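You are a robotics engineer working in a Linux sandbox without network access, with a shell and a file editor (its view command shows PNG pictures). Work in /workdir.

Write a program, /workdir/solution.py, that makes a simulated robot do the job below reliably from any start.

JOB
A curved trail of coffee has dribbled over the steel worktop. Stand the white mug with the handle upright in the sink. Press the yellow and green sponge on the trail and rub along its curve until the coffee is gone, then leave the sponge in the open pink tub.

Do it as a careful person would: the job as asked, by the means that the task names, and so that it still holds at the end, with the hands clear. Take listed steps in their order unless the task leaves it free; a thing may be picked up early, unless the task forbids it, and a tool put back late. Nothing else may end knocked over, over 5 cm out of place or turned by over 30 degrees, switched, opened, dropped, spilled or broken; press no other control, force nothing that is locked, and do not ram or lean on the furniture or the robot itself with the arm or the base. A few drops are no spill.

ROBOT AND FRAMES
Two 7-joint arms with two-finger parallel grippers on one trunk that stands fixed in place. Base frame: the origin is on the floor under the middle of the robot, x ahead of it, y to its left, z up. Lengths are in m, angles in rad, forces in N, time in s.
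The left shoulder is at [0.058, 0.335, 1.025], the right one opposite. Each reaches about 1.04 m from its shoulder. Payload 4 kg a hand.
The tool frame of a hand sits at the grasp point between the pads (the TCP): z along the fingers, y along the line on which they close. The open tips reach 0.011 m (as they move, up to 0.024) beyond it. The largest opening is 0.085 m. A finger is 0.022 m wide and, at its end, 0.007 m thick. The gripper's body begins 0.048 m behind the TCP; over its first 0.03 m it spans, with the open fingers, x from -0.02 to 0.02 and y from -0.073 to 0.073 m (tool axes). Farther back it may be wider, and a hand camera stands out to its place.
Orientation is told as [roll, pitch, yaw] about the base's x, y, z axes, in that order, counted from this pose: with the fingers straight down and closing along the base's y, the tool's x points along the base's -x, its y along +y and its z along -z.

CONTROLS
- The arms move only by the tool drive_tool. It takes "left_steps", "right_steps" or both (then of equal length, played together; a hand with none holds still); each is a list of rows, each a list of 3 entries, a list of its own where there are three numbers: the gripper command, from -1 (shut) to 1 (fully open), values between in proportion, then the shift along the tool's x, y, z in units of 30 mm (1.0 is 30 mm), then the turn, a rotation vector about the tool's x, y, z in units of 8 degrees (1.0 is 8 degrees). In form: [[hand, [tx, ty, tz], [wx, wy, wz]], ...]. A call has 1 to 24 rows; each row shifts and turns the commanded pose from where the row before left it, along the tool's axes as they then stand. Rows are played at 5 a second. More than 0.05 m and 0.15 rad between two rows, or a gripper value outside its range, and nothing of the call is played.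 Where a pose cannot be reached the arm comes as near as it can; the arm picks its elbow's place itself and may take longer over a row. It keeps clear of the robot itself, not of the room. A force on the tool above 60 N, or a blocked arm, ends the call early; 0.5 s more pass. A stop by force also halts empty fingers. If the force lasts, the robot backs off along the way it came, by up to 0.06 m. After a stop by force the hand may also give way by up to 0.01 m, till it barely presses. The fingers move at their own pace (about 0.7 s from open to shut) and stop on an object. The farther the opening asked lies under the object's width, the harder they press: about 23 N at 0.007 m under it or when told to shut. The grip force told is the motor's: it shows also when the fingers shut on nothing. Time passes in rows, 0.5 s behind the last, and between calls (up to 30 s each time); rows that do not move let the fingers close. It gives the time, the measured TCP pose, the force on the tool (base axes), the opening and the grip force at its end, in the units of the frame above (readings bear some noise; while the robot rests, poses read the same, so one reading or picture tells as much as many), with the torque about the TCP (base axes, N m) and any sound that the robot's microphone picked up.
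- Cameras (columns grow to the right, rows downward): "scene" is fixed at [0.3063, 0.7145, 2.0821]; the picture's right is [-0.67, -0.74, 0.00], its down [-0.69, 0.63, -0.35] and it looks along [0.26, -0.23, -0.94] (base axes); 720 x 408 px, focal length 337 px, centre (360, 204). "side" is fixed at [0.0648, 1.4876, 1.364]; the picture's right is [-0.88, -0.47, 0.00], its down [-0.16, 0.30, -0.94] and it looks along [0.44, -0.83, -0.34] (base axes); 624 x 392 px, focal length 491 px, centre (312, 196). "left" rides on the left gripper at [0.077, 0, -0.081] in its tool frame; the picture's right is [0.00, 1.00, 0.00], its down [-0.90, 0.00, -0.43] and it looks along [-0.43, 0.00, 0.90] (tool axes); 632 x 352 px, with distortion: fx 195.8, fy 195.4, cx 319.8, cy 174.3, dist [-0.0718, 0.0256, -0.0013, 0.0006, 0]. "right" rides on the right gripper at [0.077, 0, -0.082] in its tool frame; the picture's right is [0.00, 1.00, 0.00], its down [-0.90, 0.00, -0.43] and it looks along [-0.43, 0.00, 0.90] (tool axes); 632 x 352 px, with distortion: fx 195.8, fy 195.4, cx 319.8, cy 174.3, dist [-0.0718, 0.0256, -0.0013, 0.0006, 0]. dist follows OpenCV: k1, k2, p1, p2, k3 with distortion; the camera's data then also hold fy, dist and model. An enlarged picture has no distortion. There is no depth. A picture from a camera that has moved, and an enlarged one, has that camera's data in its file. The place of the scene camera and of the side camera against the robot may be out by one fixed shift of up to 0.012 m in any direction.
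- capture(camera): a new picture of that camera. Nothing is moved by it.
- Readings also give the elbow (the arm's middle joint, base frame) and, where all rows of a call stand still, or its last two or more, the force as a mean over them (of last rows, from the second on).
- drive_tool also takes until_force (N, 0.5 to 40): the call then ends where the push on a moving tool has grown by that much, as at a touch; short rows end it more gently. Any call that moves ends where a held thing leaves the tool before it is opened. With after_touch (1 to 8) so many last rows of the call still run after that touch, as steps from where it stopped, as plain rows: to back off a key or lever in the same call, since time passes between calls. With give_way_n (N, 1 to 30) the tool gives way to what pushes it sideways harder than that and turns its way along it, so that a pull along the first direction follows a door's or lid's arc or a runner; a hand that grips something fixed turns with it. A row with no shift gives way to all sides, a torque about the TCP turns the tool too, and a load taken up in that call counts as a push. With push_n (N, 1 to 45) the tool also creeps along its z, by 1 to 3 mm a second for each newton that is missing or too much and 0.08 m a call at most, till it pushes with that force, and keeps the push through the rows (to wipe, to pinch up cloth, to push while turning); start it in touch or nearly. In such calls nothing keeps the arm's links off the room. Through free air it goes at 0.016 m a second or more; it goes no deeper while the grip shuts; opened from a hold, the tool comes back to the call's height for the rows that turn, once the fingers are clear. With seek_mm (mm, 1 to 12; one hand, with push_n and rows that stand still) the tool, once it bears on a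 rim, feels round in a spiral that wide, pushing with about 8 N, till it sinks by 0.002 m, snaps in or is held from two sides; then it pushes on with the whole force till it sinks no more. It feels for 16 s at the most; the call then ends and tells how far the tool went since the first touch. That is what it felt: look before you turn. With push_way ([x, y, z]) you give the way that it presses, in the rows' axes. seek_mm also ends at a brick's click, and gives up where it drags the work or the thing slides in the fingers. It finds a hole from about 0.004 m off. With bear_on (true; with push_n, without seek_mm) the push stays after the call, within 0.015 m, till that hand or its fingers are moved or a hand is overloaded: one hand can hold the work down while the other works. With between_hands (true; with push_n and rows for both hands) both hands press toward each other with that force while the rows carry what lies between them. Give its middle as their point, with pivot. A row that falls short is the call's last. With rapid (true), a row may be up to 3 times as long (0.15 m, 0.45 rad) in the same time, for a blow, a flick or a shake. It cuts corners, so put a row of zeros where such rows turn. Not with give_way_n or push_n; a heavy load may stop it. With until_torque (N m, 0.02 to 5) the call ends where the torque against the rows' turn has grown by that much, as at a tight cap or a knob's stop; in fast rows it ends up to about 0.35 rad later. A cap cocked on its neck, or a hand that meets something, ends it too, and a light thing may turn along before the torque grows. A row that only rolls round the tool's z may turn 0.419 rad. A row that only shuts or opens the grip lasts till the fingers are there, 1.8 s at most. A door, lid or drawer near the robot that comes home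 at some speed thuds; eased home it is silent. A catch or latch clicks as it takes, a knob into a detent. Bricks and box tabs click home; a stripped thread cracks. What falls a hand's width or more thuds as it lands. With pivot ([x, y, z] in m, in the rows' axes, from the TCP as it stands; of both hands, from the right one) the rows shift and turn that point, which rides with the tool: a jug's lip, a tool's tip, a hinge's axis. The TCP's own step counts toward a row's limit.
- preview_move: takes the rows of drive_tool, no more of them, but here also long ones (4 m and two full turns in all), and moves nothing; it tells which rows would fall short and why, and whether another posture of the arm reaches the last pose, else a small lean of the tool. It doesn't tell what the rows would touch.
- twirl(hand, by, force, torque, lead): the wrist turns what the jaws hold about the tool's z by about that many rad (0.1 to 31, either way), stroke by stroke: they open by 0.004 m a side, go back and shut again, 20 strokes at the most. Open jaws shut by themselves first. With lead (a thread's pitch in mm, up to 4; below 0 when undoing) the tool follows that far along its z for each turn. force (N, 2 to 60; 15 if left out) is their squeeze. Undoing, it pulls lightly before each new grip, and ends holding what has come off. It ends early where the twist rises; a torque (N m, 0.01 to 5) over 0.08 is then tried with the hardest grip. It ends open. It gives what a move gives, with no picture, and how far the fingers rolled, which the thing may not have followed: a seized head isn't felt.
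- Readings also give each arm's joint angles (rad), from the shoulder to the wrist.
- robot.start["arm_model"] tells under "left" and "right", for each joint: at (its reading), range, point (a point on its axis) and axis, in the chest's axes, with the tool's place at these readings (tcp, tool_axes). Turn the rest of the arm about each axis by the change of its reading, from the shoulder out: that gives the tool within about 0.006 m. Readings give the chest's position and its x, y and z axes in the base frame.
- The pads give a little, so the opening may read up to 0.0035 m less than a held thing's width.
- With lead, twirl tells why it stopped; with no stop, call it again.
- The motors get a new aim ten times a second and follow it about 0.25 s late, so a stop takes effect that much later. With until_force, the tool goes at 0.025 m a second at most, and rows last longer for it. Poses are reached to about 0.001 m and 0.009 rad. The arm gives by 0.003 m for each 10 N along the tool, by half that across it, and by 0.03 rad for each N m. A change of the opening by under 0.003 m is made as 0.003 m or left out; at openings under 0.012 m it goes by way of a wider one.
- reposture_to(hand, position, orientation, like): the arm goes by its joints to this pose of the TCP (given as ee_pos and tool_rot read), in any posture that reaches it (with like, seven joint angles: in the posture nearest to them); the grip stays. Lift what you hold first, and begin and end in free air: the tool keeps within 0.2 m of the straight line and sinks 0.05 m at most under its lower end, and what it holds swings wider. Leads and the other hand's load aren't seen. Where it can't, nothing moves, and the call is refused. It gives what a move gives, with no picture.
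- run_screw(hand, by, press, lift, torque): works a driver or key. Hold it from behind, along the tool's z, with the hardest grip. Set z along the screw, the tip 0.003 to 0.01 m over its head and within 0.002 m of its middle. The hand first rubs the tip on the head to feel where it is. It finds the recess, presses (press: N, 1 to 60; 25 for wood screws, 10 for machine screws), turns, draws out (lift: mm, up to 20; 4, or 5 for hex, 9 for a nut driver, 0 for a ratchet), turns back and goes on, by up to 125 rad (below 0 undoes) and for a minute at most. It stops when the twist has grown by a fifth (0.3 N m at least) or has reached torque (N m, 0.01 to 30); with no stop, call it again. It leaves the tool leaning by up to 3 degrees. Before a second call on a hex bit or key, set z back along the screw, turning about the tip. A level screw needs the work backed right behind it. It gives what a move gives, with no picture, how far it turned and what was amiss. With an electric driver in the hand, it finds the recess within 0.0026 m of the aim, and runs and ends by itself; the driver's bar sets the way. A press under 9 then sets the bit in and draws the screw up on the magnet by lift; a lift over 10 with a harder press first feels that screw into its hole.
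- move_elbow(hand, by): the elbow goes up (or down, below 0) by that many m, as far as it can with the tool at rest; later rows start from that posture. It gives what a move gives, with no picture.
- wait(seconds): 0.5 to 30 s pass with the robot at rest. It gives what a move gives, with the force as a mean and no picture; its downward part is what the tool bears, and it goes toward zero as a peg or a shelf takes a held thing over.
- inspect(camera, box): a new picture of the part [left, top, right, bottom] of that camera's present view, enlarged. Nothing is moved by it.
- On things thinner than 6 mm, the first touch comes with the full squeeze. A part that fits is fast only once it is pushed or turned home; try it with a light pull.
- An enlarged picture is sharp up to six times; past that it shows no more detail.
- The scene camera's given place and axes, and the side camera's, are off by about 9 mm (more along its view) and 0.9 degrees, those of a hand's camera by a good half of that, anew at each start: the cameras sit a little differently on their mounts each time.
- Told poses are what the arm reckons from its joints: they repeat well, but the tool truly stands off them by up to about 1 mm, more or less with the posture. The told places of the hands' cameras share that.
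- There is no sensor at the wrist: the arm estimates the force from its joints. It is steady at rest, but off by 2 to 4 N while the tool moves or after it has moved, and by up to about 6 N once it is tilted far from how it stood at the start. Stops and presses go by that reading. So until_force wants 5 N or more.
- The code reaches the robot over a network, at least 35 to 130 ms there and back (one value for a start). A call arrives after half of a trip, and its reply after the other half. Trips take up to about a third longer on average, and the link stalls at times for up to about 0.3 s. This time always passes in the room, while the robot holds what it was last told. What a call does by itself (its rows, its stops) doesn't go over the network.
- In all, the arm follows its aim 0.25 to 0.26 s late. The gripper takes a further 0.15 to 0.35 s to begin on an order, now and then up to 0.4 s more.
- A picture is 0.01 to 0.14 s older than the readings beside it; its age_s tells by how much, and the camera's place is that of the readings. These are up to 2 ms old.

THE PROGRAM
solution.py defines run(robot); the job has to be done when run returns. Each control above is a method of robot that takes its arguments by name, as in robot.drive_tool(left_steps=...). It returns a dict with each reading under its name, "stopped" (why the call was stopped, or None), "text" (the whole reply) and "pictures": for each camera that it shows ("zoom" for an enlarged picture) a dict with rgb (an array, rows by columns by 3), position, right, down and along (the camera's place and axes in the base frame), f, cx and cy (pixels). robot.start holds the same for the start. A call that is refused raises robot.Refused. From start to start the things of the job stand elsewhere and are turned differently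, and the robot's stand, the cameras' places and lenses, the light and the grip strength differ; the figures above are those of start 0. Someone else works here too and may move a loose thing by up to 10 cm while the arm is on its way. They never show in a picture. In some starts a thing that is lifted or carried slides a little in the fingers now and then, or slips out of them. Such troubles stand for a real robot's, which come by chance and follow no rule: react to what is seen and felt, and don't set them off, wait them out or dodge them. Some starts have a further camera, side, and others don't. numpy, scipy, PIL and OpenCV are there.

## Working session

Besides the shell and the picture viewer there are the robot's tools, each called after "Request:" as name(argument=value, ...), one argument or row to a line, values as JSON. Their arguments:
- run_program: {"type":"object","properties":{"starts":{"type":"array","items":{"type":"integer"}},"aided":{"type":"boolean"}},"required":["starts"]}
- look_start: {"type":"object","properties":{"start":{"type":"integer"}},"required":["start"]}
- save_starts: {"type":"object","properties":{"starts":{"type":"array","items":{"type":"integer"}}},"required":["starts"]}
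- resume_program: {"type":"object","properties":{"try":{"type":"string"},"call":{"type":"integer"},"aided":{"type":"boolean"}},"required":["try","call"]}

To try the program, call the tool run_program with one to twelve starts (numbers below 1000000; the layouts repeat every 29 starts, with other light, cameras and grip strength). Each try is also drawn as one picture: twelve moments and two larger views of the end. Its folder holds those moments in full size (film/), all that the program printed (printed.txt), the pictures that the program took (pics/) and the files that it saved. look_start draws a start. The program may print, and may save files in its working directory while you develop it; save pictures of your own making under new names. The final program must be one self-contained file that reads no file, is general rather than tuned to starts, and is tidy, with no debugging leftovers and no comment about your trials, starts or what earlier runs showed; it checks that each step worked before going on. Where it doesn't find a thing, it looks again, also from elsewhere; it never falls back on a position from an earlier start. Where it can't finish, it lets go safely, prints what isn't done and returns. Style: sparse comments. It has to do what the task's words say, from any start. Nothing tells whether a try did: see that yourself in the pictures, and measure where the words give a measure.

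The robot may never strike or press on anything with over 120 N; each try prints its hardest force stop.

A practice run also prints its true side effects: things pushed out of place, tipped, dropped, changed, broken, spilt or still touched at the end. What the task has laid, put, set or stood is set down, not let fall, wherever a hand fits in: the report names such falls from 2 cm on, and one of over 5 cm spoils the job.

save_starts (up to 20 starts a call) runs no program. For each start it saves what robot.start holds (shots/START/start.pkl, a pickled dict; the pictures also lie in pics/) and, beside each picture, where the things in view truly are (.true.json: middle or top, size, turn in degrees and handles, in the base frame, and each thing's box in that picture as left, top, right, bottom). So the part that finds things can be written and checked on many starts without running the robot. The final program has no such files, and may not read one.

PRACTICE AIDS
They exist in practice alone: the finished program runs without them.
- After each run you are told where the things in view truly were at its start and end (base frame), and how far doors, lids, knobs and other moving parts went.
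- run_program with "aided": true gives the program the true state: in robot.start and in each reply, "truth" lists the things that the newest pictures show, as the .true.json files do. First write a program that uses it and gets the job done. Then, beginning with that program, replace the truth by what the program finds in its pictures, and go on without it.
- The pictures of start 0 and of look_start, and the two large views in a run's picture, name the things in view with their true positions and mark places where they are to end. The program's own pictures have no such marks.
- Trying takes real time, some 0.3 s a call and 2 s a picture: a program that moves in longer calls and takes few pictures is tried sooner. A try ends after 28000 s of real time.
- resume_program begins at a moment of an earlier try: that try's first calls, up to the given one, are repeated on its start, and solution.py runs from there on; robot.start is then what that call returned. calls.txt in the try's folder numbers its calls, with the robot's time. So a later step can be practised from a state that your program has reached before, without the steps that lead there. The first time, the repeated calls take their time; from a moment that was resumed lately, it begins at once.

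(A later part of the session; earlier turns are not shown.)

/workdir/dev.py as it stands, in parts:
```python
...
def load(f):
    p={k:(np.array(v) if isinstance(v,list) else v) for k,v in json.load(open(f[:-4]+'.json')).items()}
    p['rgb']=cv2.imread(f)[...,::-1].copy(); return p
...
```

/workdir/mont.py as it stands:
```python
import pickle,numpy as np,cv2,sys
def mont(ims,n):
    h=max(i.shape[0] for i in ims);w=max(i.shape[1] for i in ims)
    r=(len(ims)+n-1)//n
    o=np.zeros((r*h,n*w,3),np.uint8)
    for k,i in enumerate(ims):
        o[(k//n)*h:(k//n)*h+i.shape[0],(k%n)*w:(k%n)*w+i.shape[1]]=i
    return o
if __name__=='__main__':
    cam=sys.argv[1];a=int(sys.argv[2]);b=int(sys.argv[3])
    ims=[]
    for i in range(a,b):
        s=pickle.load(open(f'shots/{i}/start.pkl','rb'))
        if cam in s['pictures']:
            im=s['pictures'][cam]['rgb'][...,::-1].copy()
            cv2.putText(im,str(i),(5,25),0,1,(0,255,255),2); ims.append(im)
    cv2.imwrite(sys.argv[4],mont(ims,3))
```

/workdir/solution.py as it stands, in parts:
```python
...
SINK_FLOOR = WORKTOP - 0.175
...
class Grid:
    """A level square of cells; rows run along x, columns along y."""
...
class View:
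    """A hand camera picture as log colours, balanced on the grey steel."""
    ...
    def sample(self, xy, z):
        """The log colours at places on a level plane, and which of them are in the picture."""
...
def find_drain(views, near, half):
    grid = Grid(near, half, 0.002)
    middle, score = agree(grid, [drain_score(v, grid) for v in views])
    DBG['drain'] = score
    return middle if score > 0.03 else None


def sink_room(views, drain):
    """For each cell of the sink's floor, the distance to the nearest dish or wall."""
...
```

```bash
cd /workdir && cat runs/006_start0/log.txt | cut -c1-170; echo; cat runs/006_start3/log.txt | cut -c1-170
```

```text
 0.0 [0.329 0.474 1.175] 0 [-0. -0.] w 0.0851 0.0 e0.00 Fz 0.0  
get_ready 0.0 [0.46  0.017 1.176] 0 [0. 0.] w 0.0851 0.2 e0.02 Fz 0.0  
get_ready 1.8 [0.3   0.016 1.176] 0 [0. 0.] w 0.0851 0.1 e0.02 Fz -0.8  
get_ready/square_up 2.6 [0.329 0.474 1.175] 2 [-0. -0.] w 0.0851 0.1 e0.00 Fz -0.5  
look_from/move 5.6 [0.577 0.42  1.141] -8 [5. 1.] w 0.0851 0.0 e0.01 Fz -1.0  
   pic 1
       drain 0.098
look_from/move 7.3 [0.577 0.249 1.139] -28 [ 5. -1.] w 0.0851 0.0 e0.02 Fz -1.3  
   pic 2
       tub 0.589
       mug 0.862
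choose_spot/move 13.8 [0.584 0.615 1.079] -152 [18.  9.] w 0.0851 0.1 e0.07 Fz -0.2  
   pic 3
       drain 0.106
choose_spot/move 16.2 [0.603 0.754 1.031] -142 [16. 13.] w 0.0851 0.0 e0.06 Fz -1.1  
   pic 4
       drain 0.102
       spot (array([0.611, 0.57 ]), np.float64(0.12358397954427588), -0.003129157324364251)
hover_over_mug/move 19.6 [0.595 0.315 1.046] -170 [8. 1.] w 0.0465 0.2 e0.08 Fz -0.6  
   pic 5
       mug 0.965
       handle 0.35
take_mug/move 21.0 [0.619 0.327 0.988] -170 [8. 1.] w 0.0465 0.0 e0.09 Fz -0.5  
   pic 6
       mug 0.695
take_mug/feel 23.4 [0.619 0.328 0.946] -170 [8. 1.] w 0.0465 0.0 e0.09 Fz 1.1  
take_mug/set_opening 25.4 [0.618 0.327 0.947] -170 [8. 1.] w 0.0069 22.1 e0.09 Fz 3.7  
rise/move 26.4 [0.618 0.328 0.998] -170 [8. 2.] w 0.0064 22.5 e0.08 Fz -3.7  
stand_mug/move 28.6 [0.596 0.598 0.998] -157 [8. 3.] w 0.0064 22.7 e0.08 Fz -2.1  
stand_mug/move 29.9 [0.596 0.604 0.871] -157 [7. 3.] w 0.0064 23.0 e0.08 Fz -1.5  
stand_mug/move 30.9 [0.595 0.605 0.82 ] -157 [7. 3.] w 0.0064 22.6 e0.08 Fz -3.5  
stand_mug/feel 33.8 [0.596 0.604 0.774] -157 [7. 3.] w 0.0064 22.7 e0.08 Fz -1.8 stopped in row 4 (left hand): TOUCH 
release/set_opening 35.8 [0.596 0.604 0.774] -157 [7. 3.] w 0.04 0.1 e0.08 Fz -0.4  
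stand_mug/move 37.5 [0.596 0.604 0.833] -157 [7. 3.] w 0.04 0.0 e0.08 Fz -0.6  
stand_mug/move 38.9 [0.596 0.602 0.95 ] -157 [7. 3.] w 0.04 0.0 e0.08 Fz -2.0  
   pic 7
       mug 0.999
mug_into_sink/move 40.3 [0.596 0.598 1.03 ] -157 [7. 3.] w 0.04 0.0 e0.07 Fz -0.9  
look_from/move 44.8 [0.579 0.421 1.14 ] -8 [5. 0.] w 0.0851 0.0 e0.01 Fz -0.2  
   pic 8
       sponge 0.022
   pic 9
take_sponge/move 49.7 [0.635 0.389 1.007] -156 [1. 0.] w 0.0851 0.1 e0.07 Fz -1.7  
take_sponge/move 51.1 [0.648 0.385 0.981] -185 [-0.  0.] w 0.0851 0.0 e0.09 Fz -0.8  
   pic 10
       sponge 0.023
take_sponge/move 52.2 [0.644 0.391 0.931] -184 [-0. -0.] w 0.0851 0.1 e0.09 Fz -1.7  
   pic 11
       sponge 0.044
pinch_sponge/move 53.0 [0.644 0.391 0.931] -184 [-0. -0.] w 0.0851 0.1 e0.09 Fz -2.2  
pinch_sponge/feel 55.2 [0.644 0.392 0.89 ] -184 [-0. -0.] w 0.0851 0.0 e0.10 Fz -1.0  
   pic 12
       sponge 0.4
       pinch [ 0.017 -0.003]
rise/move 56.7 [0.643 0.392 1.021] -184 [-0. -0.] w 0.0851 0.1 e0.08 Fz 0.1  
look_from/move 61.3 [0.589 0.415 1.12 ] -38 [4. 1.] w 0.0851 0.0 e0.02 Fz -1.5  
look_from/move 62.7 [0.577 0.42  1.14 ] -9 [5. 1.] w 0.0851 0.0 e0.01 Fz -0.7  
   pic 13
       sponge 0.035
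   pic 14
take_sponge/move 67.5 [0.637 0.39  1.007] -156 [1. 0.] w 0.0851 0.1 e0.07 Fz -1.9  
take_sponge/move 69.0 [0.648 0.385 0.981] -185 [ 0. -0.] w 0.0851 0.1 e0.09 Fz -0.6  
   pic 15
       sponge 0.01
take_sponge/move 70.3 [0.642 0.393 0.931] -185 [ 0. -0.] w 0.0851 0.0 e0.10 Fz -0.6  
   pic 16
       sponge 0.033
pinch_sponge/move 71.9 [0.645 0.392 0.933] -185 [ 0. -0.] w 0.0851 0.1 e0.10 Fz 0.5  
pinch_sponge/feel 74.2 [0.644 0.393 0.89 ] -185 [ 0. -0.] w 0.0851 0.1 e0.10 Fz 0.1  
   pic 17
       sponge 0.383
       pinch [ 0.017 -0.004]
rise/move 76.4 [0.644 0.392 1.019] -185 [ 0. -0.] w 0.0851 0.0 e0.08 Fz 0.9  
look_from/move 81.0 [0.589 0.414 1.121] -38 [4. 1.] w 0.0851 0.0 e0.02 Fz 0.4  
look_from/move 82.3 [0.578 0.421 1.14 ] -9 [5. 1.] w 0.0851 0.1 e0.01 Fz -1.6  
   pic 18
       sponge 0.031
   pic 19
take_sponge/move 87.3 [0.636 0.39  1.007] -156 [1. 0.] w 0.0851 0.1 e0.07 Fz -0.1  
take_sponge/move 88.7 [0.648 0.384 0.98 ] -185 [-0. -0.] w 0.0851 0.0 e0.09 Fz 0.2  
   pic 20
       sponge 0.012
take_sponge/move 89.8 [0.644 0.393 0.932] -185 [0. 0.] w 0.0851 0.0 e0.09 Fz -0.8  
   pic 21
       sponge 0.044
pinch_sponge/move 90.7 [0.644 0.391 0.931] -185 [0. 0.] w 0.0851 0.1 e0.10 Fz -1.4  
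pinch_sponge/feel 93.6 [0.644 0.392 0.892] -185 [0. 0.] w 0.0851 0.1 e0.10 Fz -1.0  
   pic 22
       sponge 0.417
       pinch [ 0.016 -0.004]
pinch_sponge/set_opening 95.7 [0.645 0.392 0.895] -185 [0. 0.] w 0.0428 7.3 e0.10 Fz 2.8  
       trail 0.005
rise/move 97.5 [0.645 0.393 0.947] -185 [0. 0.] w 0.0421 5.9 e0.09 Fz -0.7  
look_at_trail/move 102.1 [0.6   0.324 1.093] -40 [0. 0.] w 0.0421 6.1 e0.02 Fz -1.0  
look_at_trail/move 102.8 [0.598 0.321 1.099] -33 [-0. -0.] w 0.0421 5.6 e0.02 Fz -0.5  
   pic 23
       trail 0.006
rub/move 104.8 [0.518 0.28  0.923] -32 [-0. -0.] w 0.0421 6.2 e0.02 Fz -0.4  
rub/feel 106.9 [0.519 0.28  0.896] -32 [-0. -0.] w 0.0423 7.1 e0.02 Fz 2.3 stopped in row 2 (left hand): TOUCH 
wipe/rub 110.3 [0.518 0.283 0.889] -32 [0. 0.] w 0.0432 8.4 e0.01 Fz 7.7  
wipe/rub 113.7 [0.519 0.28  0.888] -32 [0. 0.] w 0.0432 8.6 e0.01 Fz 8.9  
wipe/rub 117.0 [0.518 0.28  0.889] -32 [-0. -0.] w 0.0432 8.2 e0.00 Fz 8.7  
rise/move 118.0 [0.516 0.278 0.946] -33 [-0. -1.] w 0.0421 5.9 e0.00 Fz -1.2  
look_at_trail/move 119.8 [0.599 0.321 1.1  ] -32 [ 0. -0.] w 0.0421 5.8 e0.01 Fz -1.5  
   pic 24
       parts [0.04  0.047 0.048 0.049]
rub/move 122.5 [0.519 0.279 0.923] -32 [ 0. -0.] w 0.0421 5.2 e0.00 Fz 0.8  
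rub/feel 124.7 [0.519 0.28  0.895] -32 [ 0. -0.] w 0.0423 7.2 e0.00 Fz 3.4 stopped in row 2 (left hand): TOUCH 
wipe/rub 128.0 [0.519 0.283 0.889] -32 [0. 0.] w 0.0432 8.0 e0.01 Fz 7.0  
wipe/rub 131.4 [0.518 0.28  0.889] -32 [ 0. -0.] w 0.0432 8.7 e0.02 Fz 7.7  
wipe/rub 134.8 [0.519 0.28  0.888] -33 [0. 0.] w 0.0432 8.5 e0.02 Fz 8.9  
rise/move 136.5 [0.517 0.277 0.944] -33 [-0. -0.] w 0.0421 5.6 e0.02 Fz -0.9  
look_at_trail/move 138.3 [0.599 0.32  1.099] -33 [-0. -0.] w 0.0421 5.5 e0.02 Fz -0.5  
   pic 25
       parts [0.003 0.005 0.009 0.009]
rub/move 140.3 [0.519 0.28  0.922] -33 [0. 0.] w 0.0421 5.7 e0.02 Fz 0.3  
rub/feel 142.6 [0.519 0.28  0.895] -33 [0. 0.] w 0.0423 6.9 e0.02 Fz 3.9 stopped in row 2 (left hand): TOUCH 
wipe/rub 145.9 [0.519 0.282 0.888] -32 [1. 0.] w 0.0432 8.7 e0.03 Fz 8.2  
wipe/rub 149.3 [0.518 0.28  0.888] -33 [-0.  0.] w 0.0432 8.6 e0.04 Fz 9.0  
wipe/rub 152.7 [0.518 0.28  0.889] -33 [1. 0.] w 0.0432 8.8 e0.04 Fz 7.7  
rise/move 153.7 [0.517 0.278 0.946] -33 [ 0. -0.] w 0.0421 5.8 e0.04 Fz 0.0  
look_at_trail/move 155.4 [0.6   0.321 1.1  ] -33 [-0.  0.] w 0.0421 5.5 e0.03 Fz 0.5  
   pic 26
       parts [0.003 0.004 0.009 0.008]
rub/move 157.4 [0.518 0.279 0.922] -32 [ 0. -0.] w 0.0421 6.2 e0.04 Fz -0.2  
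rub/feel 159.6 [0.519 0.28  0.895] -32 [ 0. -0.] w 0.0428 7.4 e0.04 Fz 1.8 stopped in row 2 (left hand): TOUCH 
wipe/rub 163.0 [0.518 0.283 0.89 ] -32 [0. 0.] w 0.0432 8.5 e0.04 Fz 7.0  
wipe/rub 166.3 [0.518 0.28  0.888] -32 [0. 0.] w 0.0432 9.0 e0.05 Fz 8.6  
wipe/rub 169.7 [0.518 0.28  0.888] -32 [0. 0.] w 0.0432 8.5 e0.05 Fz 8.5  
rise/move 170.7 [0.518 0.278 0.946] -32 [ 0. -0.] w 0.0421 6.1 e0.05 Fz -1.2  
look_at_trail/move 172.5 [0.599 0.321 1.1  ] -32 [-0. -0.] w 0.0421 5.6 e0.04 Fz -1.0  
   pic 27
       parts [0.002 0.003 0.011 0.008]
rub/move 175.1 [0.518 0.28  0.923] -32 [-0. -0.] w 0.0421 6.1 e0.05 Fz -1.3  
rub/feel 177.2 [0.519 0.28  0.896] -33 [-0. -0.] w 0.0423 6.9 e0.05 Fz 1.1 stopped in row 2 (left hand): TOUCH 
wipe/rub 180.6 [0.519 0.284 0.889] -33 [0. 0.] w 0.0432 9.2 e0.06 Fz 8.4  
wipe/rub 184.0 [0.518 0.279 0.888] -33 [ 0. -0.] w 0.0432 8.0 e0.06 Fz 6.8  
wipe/rub 187.4 [0.518 0.281 0.889] -33 [-0. -0.] w 0.0432 8.5 e0.06 Fz 6.5  
rise/move 188.3 [0.517 0.278 0.946] -33 [-0. -0.] w 0.0421 6.0 e0.06 Fz 0.1  
look_at_trail/move 190.1 [0.599 0.321 1.099] -32 [-0.  0.] w 0.0421 5.8 e0.05 Fz -0.3  
   pic 28
       parts [0.006 0.003 0.01  0.01 ]
lay_sponge/move 195.0 [0.717 0.102 1.08 ] -179 [13. -6.] w 0.0421 6.1 e0.00 Fz -0.1  
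lay_sponge/move 196.3 [0.733 0.07  1.075] -201 [15. -5.] w 0.0421 6.0 e0.00 Fz -0.7  
   pic 29
       tub 0.774
lay_sponge/move 197.8 [0.741 0.073 1.042] -201 [13. -5.] w 0.0421 6.2 e0.00 Fz 1.1  
   pic 30
       tub 0.776
lay_sponge/move 199.0 [0.743 0.07  1.036] -201 [13. -5.] w 0.0421 5.8 e0.00 Fz -0.7  
lay_sponge/feel 205.9 [0.777 0.057 0.899] -201 [13. -5.] w 0.0423 6.8 e0.00 Fz 1.9 stopped in row 9 (left hand): TOUCH 
release/set_opening 207.9 [0.775 0.058 0.897] -201 [13. -5.] w 0.0708 0.2 e0.00 Fz -0.3  
lay_sponge/move 209.7 [0.734 0.074 1.075] -201 [13. -5.] w 0.0704 0.1 e0.00 Fz -1.9  
   pic 31
       sponge 0.023
withdraw/move 213.2 [0.437 0.335 1.141] -202 [ 0. -0.] w 0.0704 0.1 e0.00 Fz 0.4  

 0.0 [0.302 0.347 1.228] 0 [ 0. -0.] w 0.0851 0.1 e0.12 Fz 0.0  
get_ready 0.0 [0.372 0.057 1.176] 0 [0. 0.] w 0.0851 0.1 e0.00 Fz 0.0  
get_ready 1.2 [0.3   0.057 1.176] 0 [0. 0.] w 0.0851 0.1 e0.00 Fz -1.5  
get_ready/square_up 5.7 [0.302 0.347 1.228] -21 [ 0. -0.] w 0.0851 0.0 e0.00 Fz -0.9  
look_from/move 8.9 [0.574 0.414 1.14 ] -9 [5. 1.] w 0.0851 0.1 e0.00 Fz -1.5  
   pic 1
       drain 0.119
look_from/move 11.7 [0.575 0.246 1.139] -27 [ 5. -1.] w 0.0851 0.1 e0.01 Fz -1.4  
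   pic 2
       tub 0.583
       mug 0.694
choose_spot/move 18.4 [0.623 0.619 1.081] -153 [18.  9.] w 0.0851 0.0 e0.05 Fz -2.0  
   pic 3
       drain 0.124
choose_spot/move 21.0 [0.643 0.757 1.031] -144 [16. 12.] w 0.0851 0.1 e0.04 Fz -1.9  
   pic 4
       drain 0.116
       spot (array([0.674, 0.563]), np.float64(0.1233288287465668), -0.012210004535833)
hover_over_mug/move 25.4 [0.648 0.283 1.044] -170 [8. 1.] w 0.0465 0.1 e0.06 Fz -2.1  
   pic 5
       mug 0.921
       handle 0.4
hover_over_mug/move 27.2 [0.647 0.263 1.045] -150 [7. 4.] w 0.0465 0.1 e0.05 Fz 0.2  
   pic 6
       mug 0.939
       handle 0.4
take_mug/move 29.3 [0.673 0.279 0.989] -150 [7. 4.] w 0.0465 0.1 e0.05 Fz -1.2  
   pic 7
       mug 0.686
take_mug/feel 31.9 [0.673 0.279 0.944] -150 [7. 4.] w 0.0465 0.1 e0.05 Fz -1.3  
take_mug/set_opening 34.1 [0.674 0.278 0.947] -150 [7. 3.] w 0.0069 30.8 e0.05 Fz 1.1  
rise/move 35.2 [0.674 0.279 0.997] -150 [7. 4.] w 0.0069 30.8 e0.05 Fz -4.6  
stand_mug/move 37.6 [0.66  0.592 1.   ] -159 [8. 3.] w 0.0069 30.8 e0.05 Fz -2.9  
stand_mug/move 39.0 [0.66  0.6   0.872] -160 [7. 3.] w 0.0069 30.2 e0.06 Fz -0.5  
stand_mug/move 40.2 [0.659 0.598 0.818] -159 [7. 3.] w 0.0069 30.8 e0.06 Fz -2.4  
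stand_mug/feel 41.6 [0.659 0.598 0.812] -159 [7. 3.] w 0.0069 30.8 e0.06 Fz -3.4 stopped in row 1 (left hand): TOUCH 
stand_mug/feel 42.8 [0.659 0.598 0.809] -159 [7. 3.] w 0.0069 31.2 e0.06 Fz -4.3 stopped in row 1 (left hand): TOUCH 
rise/move 45.1 [0.659 0.597 1.06 ] -160 [7. 3.] w 0.0069 30.4 e0.03 Fz -3.6  
withdraw/move 47.9 [0.434 0.33  1.14 ] -159 [0. 0.] w 0.0064 30.8 e0.03 Fz -4.5  
```

View /workdir/runs/006_start0/film.png

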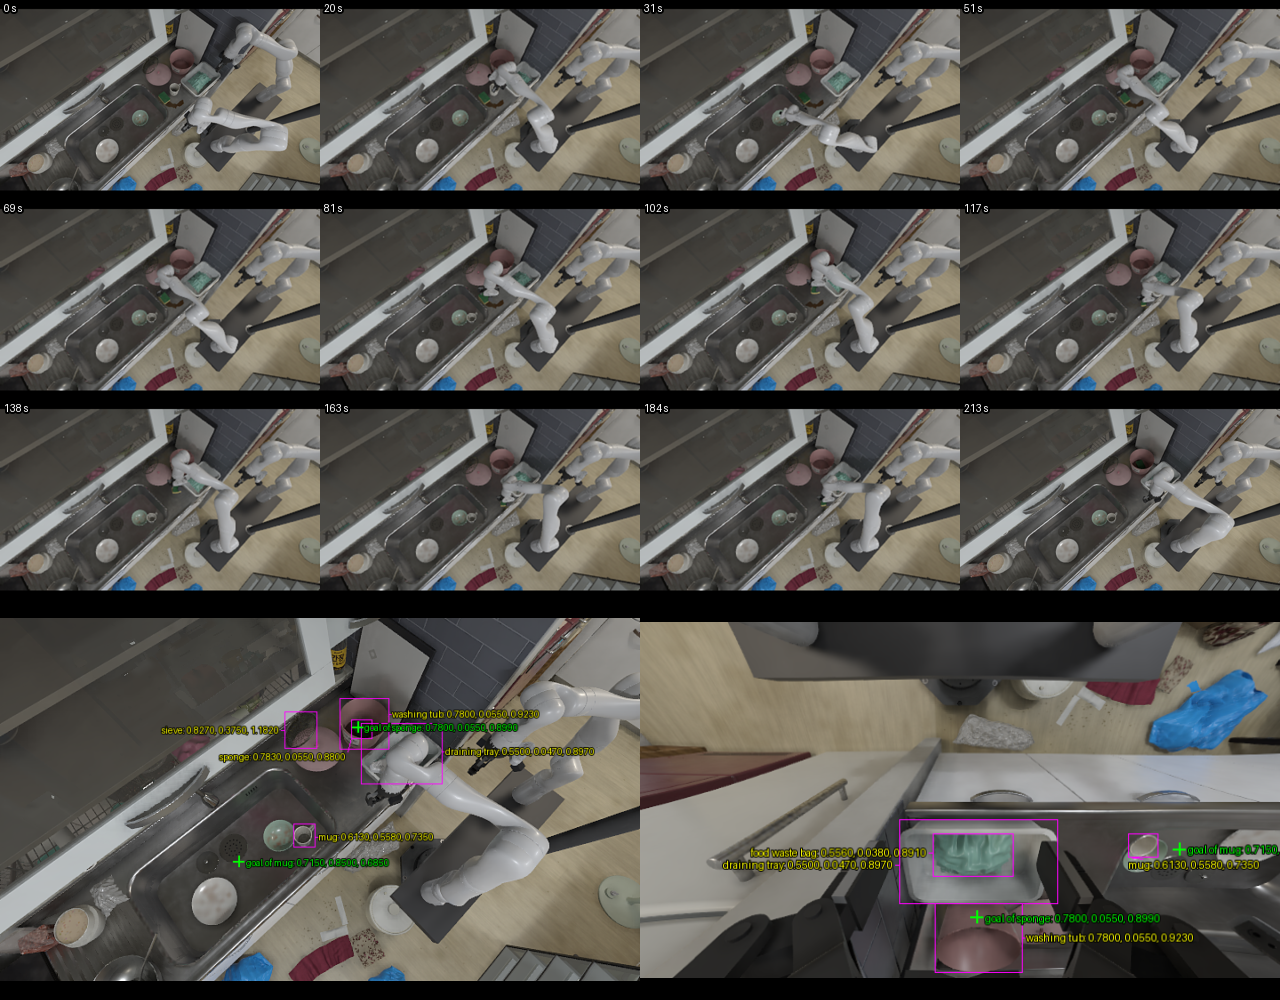

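```bash
cd /workdir && ls runs/006_start0/pics | head -80; cat dev.py pm.py; python pm.py 2 $(ls runs/006_start0/pics/*left.png | sed -n 3,4p) $(ls runs/006_start3/pics/*left.png | sed -n 3,4p)
```

```text
000_left.json
000_left.png
000_right.json
000_right.png
000_scene.json
000_scene.png
000_side.json
000_side.png
005_left.json
005_left.png
007_left.json
007_left.png
010_left.json
010_left.png
012_left.json
012_left.png
015_left.json
015_left.png
017_left.json
017_left.png
031_left.json
031_left.png
035_left.json
035_left.png
036_left.json
036_left.png
040_left.json
040_left.png
042_left.json
042_left.png
045_left.json
045_left.png
051_left.json
051_left.png
052_left.json
052_left.png
056_left.json
056_left.png
058_left.json
058_left.png
062_left.json
062_left.png
067_left.json
067_left.png
068_left.json
068_left.png
072_left.json
072_left.png
074_left.json
074_left.png
078_left.json
078_left.png
084_left.json
084_left.png
094_left.json
094_left.png
104_left.json
104_left.png
115_left.json
115_left.png
125_left.json
125_left.png
134_left.json
134_left.png
138_left.json
138_left.png
140_left.json
140_left.png
146_left.json
146_left.png
import json,cv2,numpy as np,glob,pickle
from mont import mont
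np.set_printoptions(precision=4,suppress=True,linewidth=160)
def load(f):
    p={k:(np.array(v) if isinstance(v,list) else v) for k,v in json.load(open(f[:-4]+'.json')).items()}
    p['rgb']=cv2.imread(f)[...,::-1].copy(); return p
def proj(p,P):
    d=P-p['position'];z=np.maximum(d@p['along'],1e-3);x=d@p['right']/z;y=d@p['down']/z
    if 'dist' in p:
        k1,k2,p1,p2,k3=p['dist'];r=x*x+y*y;s=1+k1*r+k2*r*r
        x,y=x*s+2*p1*x*y+p2*(r+2*x*x),y*s+p1*(r+2*y*y)+2*p2*x*y
    return p['cx']+p['f']*x,p['cy']+p.get('fy',p['f'])*y
def rect(p,z,x0,x1,y0,y1,res=0.001,grid=True):
    X,Y=np.meshgrid(np.arange(x1,x0,-res),np.arange(y1,y0,-res),indexing='ij')
    u,v=proj(p,np.dstack([X,Y,X*0+z]))
    im=cv2.remap(p['rgb'],u.astype('f4'),v.astype('f4'),cv2.INTER_LINEAR)[...,::-1].copy()
    if grid:
        for x in np.arange(np.ceil(x0*20)/20,x1,0.05):
            r=int(round((x1-x)/res));im[min(r,len(im)-1),::4]=(0,255,255);cv2.putText(im,'%.2f'%x,(0,r),0,.35,(0,255,255))
        for y in np.arange(np.ceil(y0*20)/20,y1,0.05):
            c=int(round((y1-y)/res));im[::4,min(c,im.shape[1]-1)]=(0,255,255);cv2.putText(im,'%.2f'%y,(c,10),0,.35,(0,255,255))
    return im
def data(d):
    TR=json.load(open(d+'/truth.json'));fs=[f for f in sorted(glob.glob(d+'/pics/*_left.png')) if '/000_' not in f]
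    assert len(fs)==len(TR),(d,len(fs),len(TR))
    o={}
    for t,f in zip(TR,fs): t['f']=f;o[t['tag']]=t
    return o
import sys,cv2
from mont import mont
cv2.imwrite('v/m.png',mont([cv2.imread(f) for f in sys.argv[2:]],int(sys.argv[1])))
```

```bash
cd /workdir && python pm.py 2 runs/006_start0/pics/010_left.png runs/006_start0/pics/012_left.png $(ls runs/006_start3/pics/*left.png | sed -n 4,5p)
```

```text
(no output)
```

View /workdir/v/m.png

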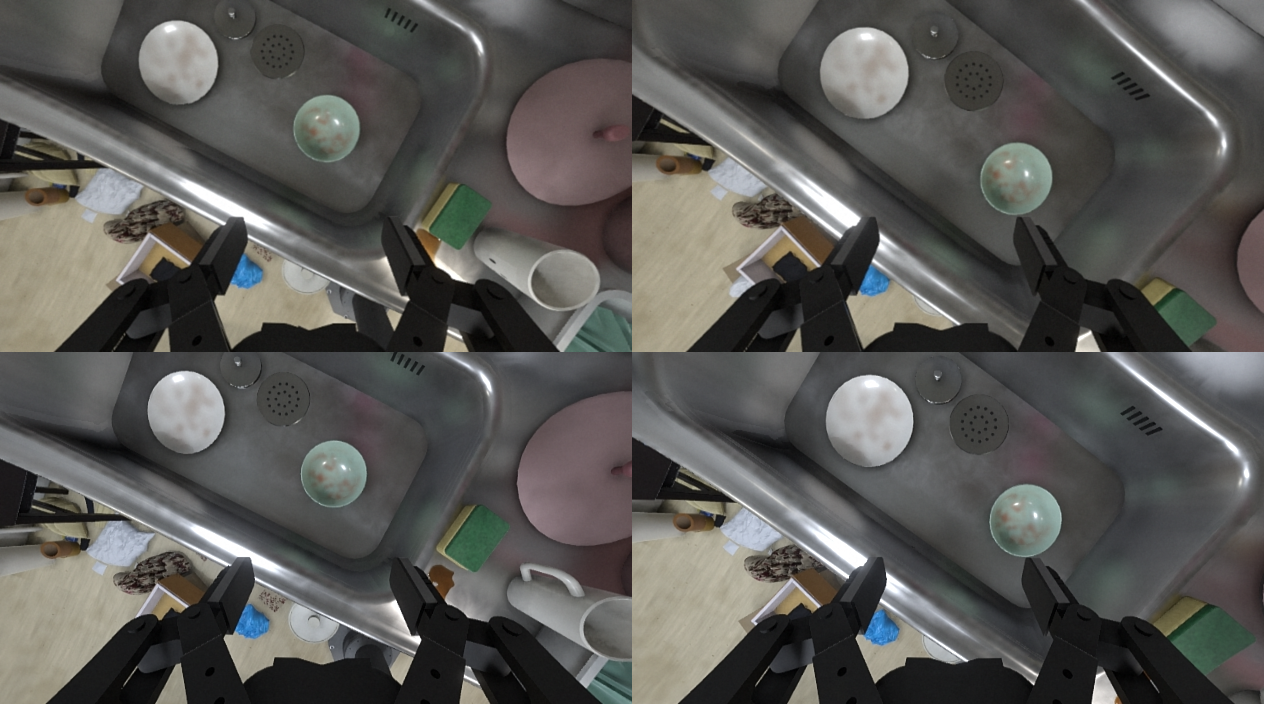

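```bash
cd /workdir && cat > t1.py <<'E'
import os,sys
os.chdir('/tmp'); sys.path.insert(0,'/workdir')
from solution import *
os.chdir('/workdir')
from dev import *
ims=[]
for d in ('runs/006_start0','runs/006_start3'):
    fs=sorted(glob.glob(d+'/pics/*left.png'))[3:5]
    vs=[View(load(f)) for f in fs]
    dr=find_drain(vs,np.array([0.8,0.85]),0.2); print(dr)
    grid,room=sink_room(vs,dr)
    for v in vs:
        l,s=v.sample(grid.xy,SINK_FLOOR); ims.append(np.clip(np.exp(l)-6,0,255).astype('u1')[::-1,::-1,::-1])
    ims.append(cv2.applyColorMap((room*2000).clip(0,255).astype('u1'),cv2.COLORMAP_JET)[::-1,::-1])
cv2.imwrite('v/m.png',mont([cv2.resize(i,None,fx=1.4,fy=1.4) for i in ims],3))
E
python t1.py
```

```text
[0.8   0.848]
[0.862 0.844]
```

View /workdir/v/m.png

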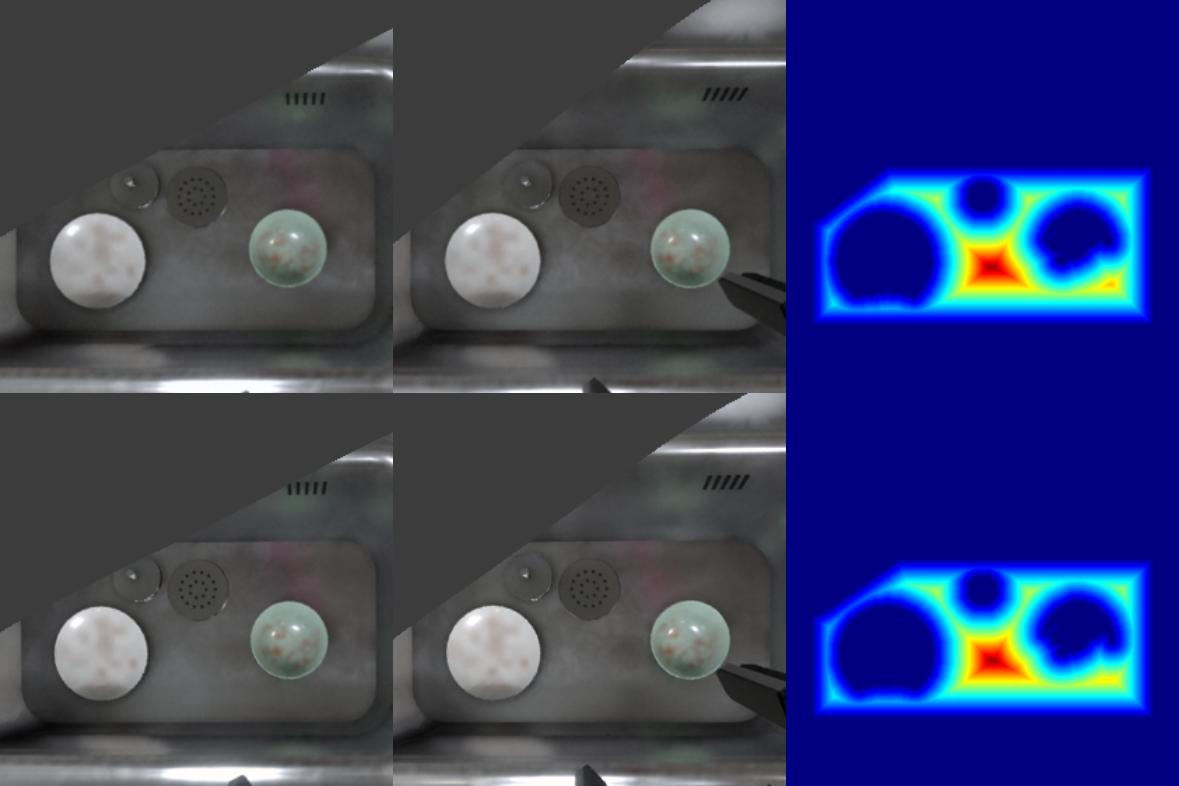

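```bash
cd /workdir && cd runs/006_start0/pics && python ../../../pm.py 2>/dev/null; cd /workdir; python pm.py 2 runs/006_start0/pics/{042,045,084,094,104,134}_left.png
```

```text
(no output)
```

View /workdir/v/m.png

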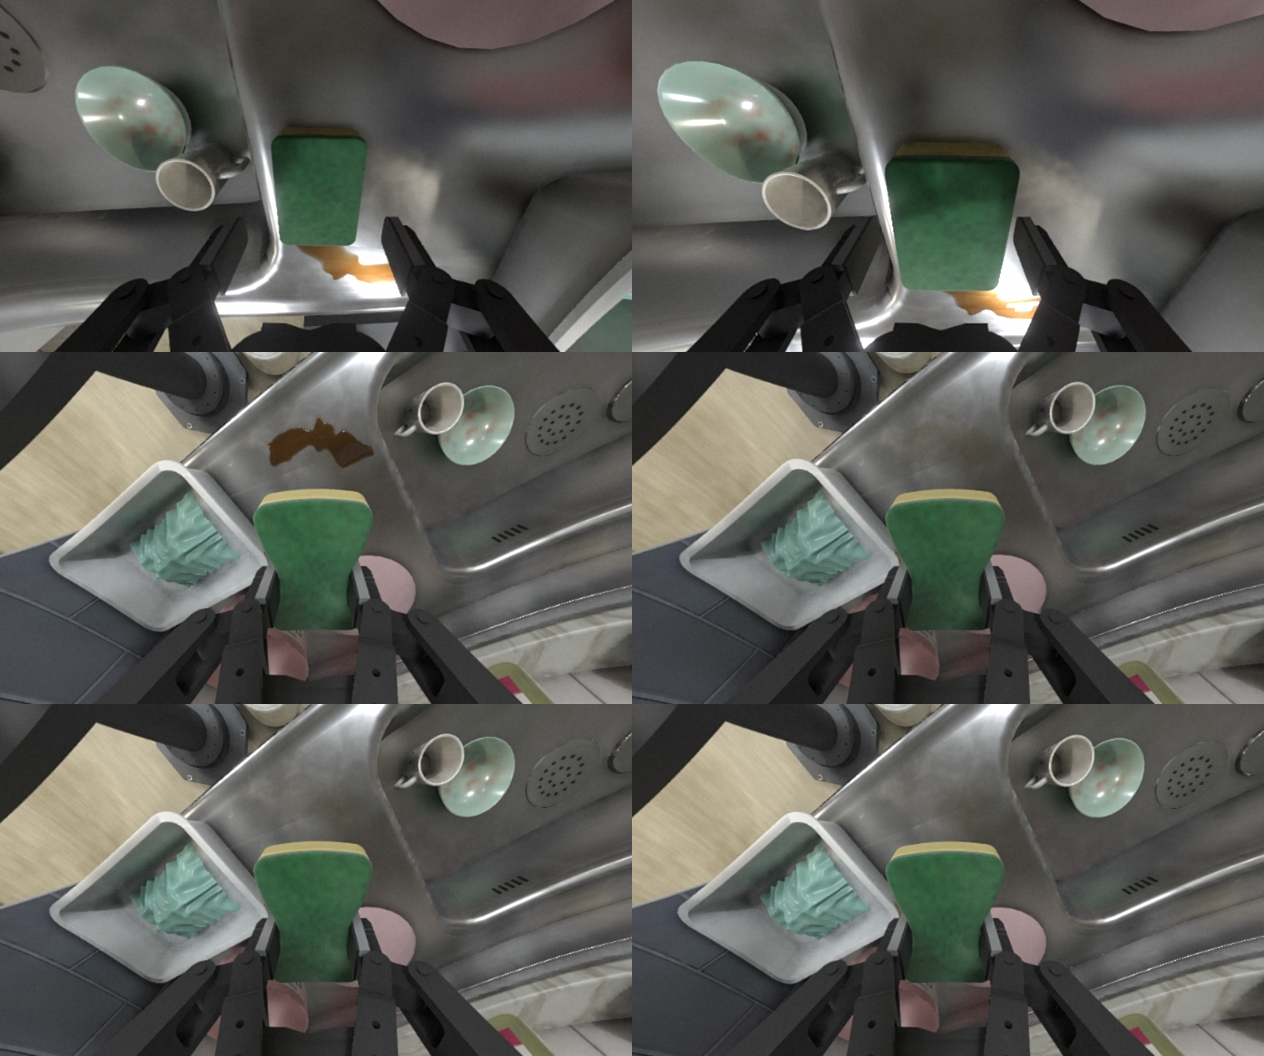

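```bash
cd /workdir && cat > t2.py <<'E'
import os,sys
os.chdir('/tmp'); sys.path.insert(0,'/workdir')
from solution import *
os.chdir('/workdir')
from dev import *
ims=[]
for n in ('040','042','045','084'):
    p=load(f'runs/006_start0/pics/{n}_left.png'); v=View(p)
    c=np.array([0.645,0.39]) if n!='084' else np.array([0.598,0.321]); z=0.892 if n!='084' else 1.099
    grid=Grid(c,0.085,0.001)
    l=v.sample(grid.xy,z)[0]
    r,g,b=cv2.split(cv2.GaussianBlur(l,(0,0),1.2))
    ims+=[np.clip(np.exp(l)-6,0,255).astype('u1')[::-1,::-1,::-1]]+[cv2.applyColorMap((a*255).clip(0,255).astype('u1'),cv2.COLORMAP_JET)[::-1,::-1] for a in (g-r,g-b)]+[cv2.cvtColor((((g-r>0.35)&(g-b>0.25))*255).astype('u1'),8)[::-1,::-1]]
    print(n,[ (round(float((g-r)[i,85]),2),round(float((g-b)[i,85]),2)) for i in range(45,130,10)], np.log(p['rgb'][200,320]+6.)-v.logs[200,320])
cv2.imwrite('v/m.png',mont([cv2.resize(i,None,fx=1.4,fy=1.4) for i in ims],4))
E
python t2.py
```

```text
040 [(0.48, 0.31), (0.51, 0.32), (0.54, 0.34), (0.54, 0.34), (0.52, 0.33), (0.57, 0.35), (0.59, 0.36), (0.56, 0.33), (0.55, 0.34)] [ 0.0142  0.0067 -0.0205]
042 [(0.43, 0.27), (0.48, 0.3), (0.47, 0.3), (0.5, 0.32), (0.49, 0.3), (0.55, 0.31), (0.59, 0.35), (0.55, 0.34), (0.54, 0.35)] [ 0.0146  0.0066 -0.0212]
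045 [(0.33, 0.21), (0.35, 0.22), (0.38, 0.24), (0.43, 0.26), (0.43, 0.26), (0.47, 0.29), (0.54, 0.33), (0.55, 0.35), (0.56, 0.34)] [ 0.0142  0.0062 -0.0204]
084 [(0.51, 0.33), (0.57, 0.36), (0.52, 0.33), (0.49, 0.29), (0.45, 0.27), (0.37, 0.25), (0.33, 0.23), (0.35, 0.29), (-0.1, -0.01)] [ 0.0102  0.0071 -0.0186]
```

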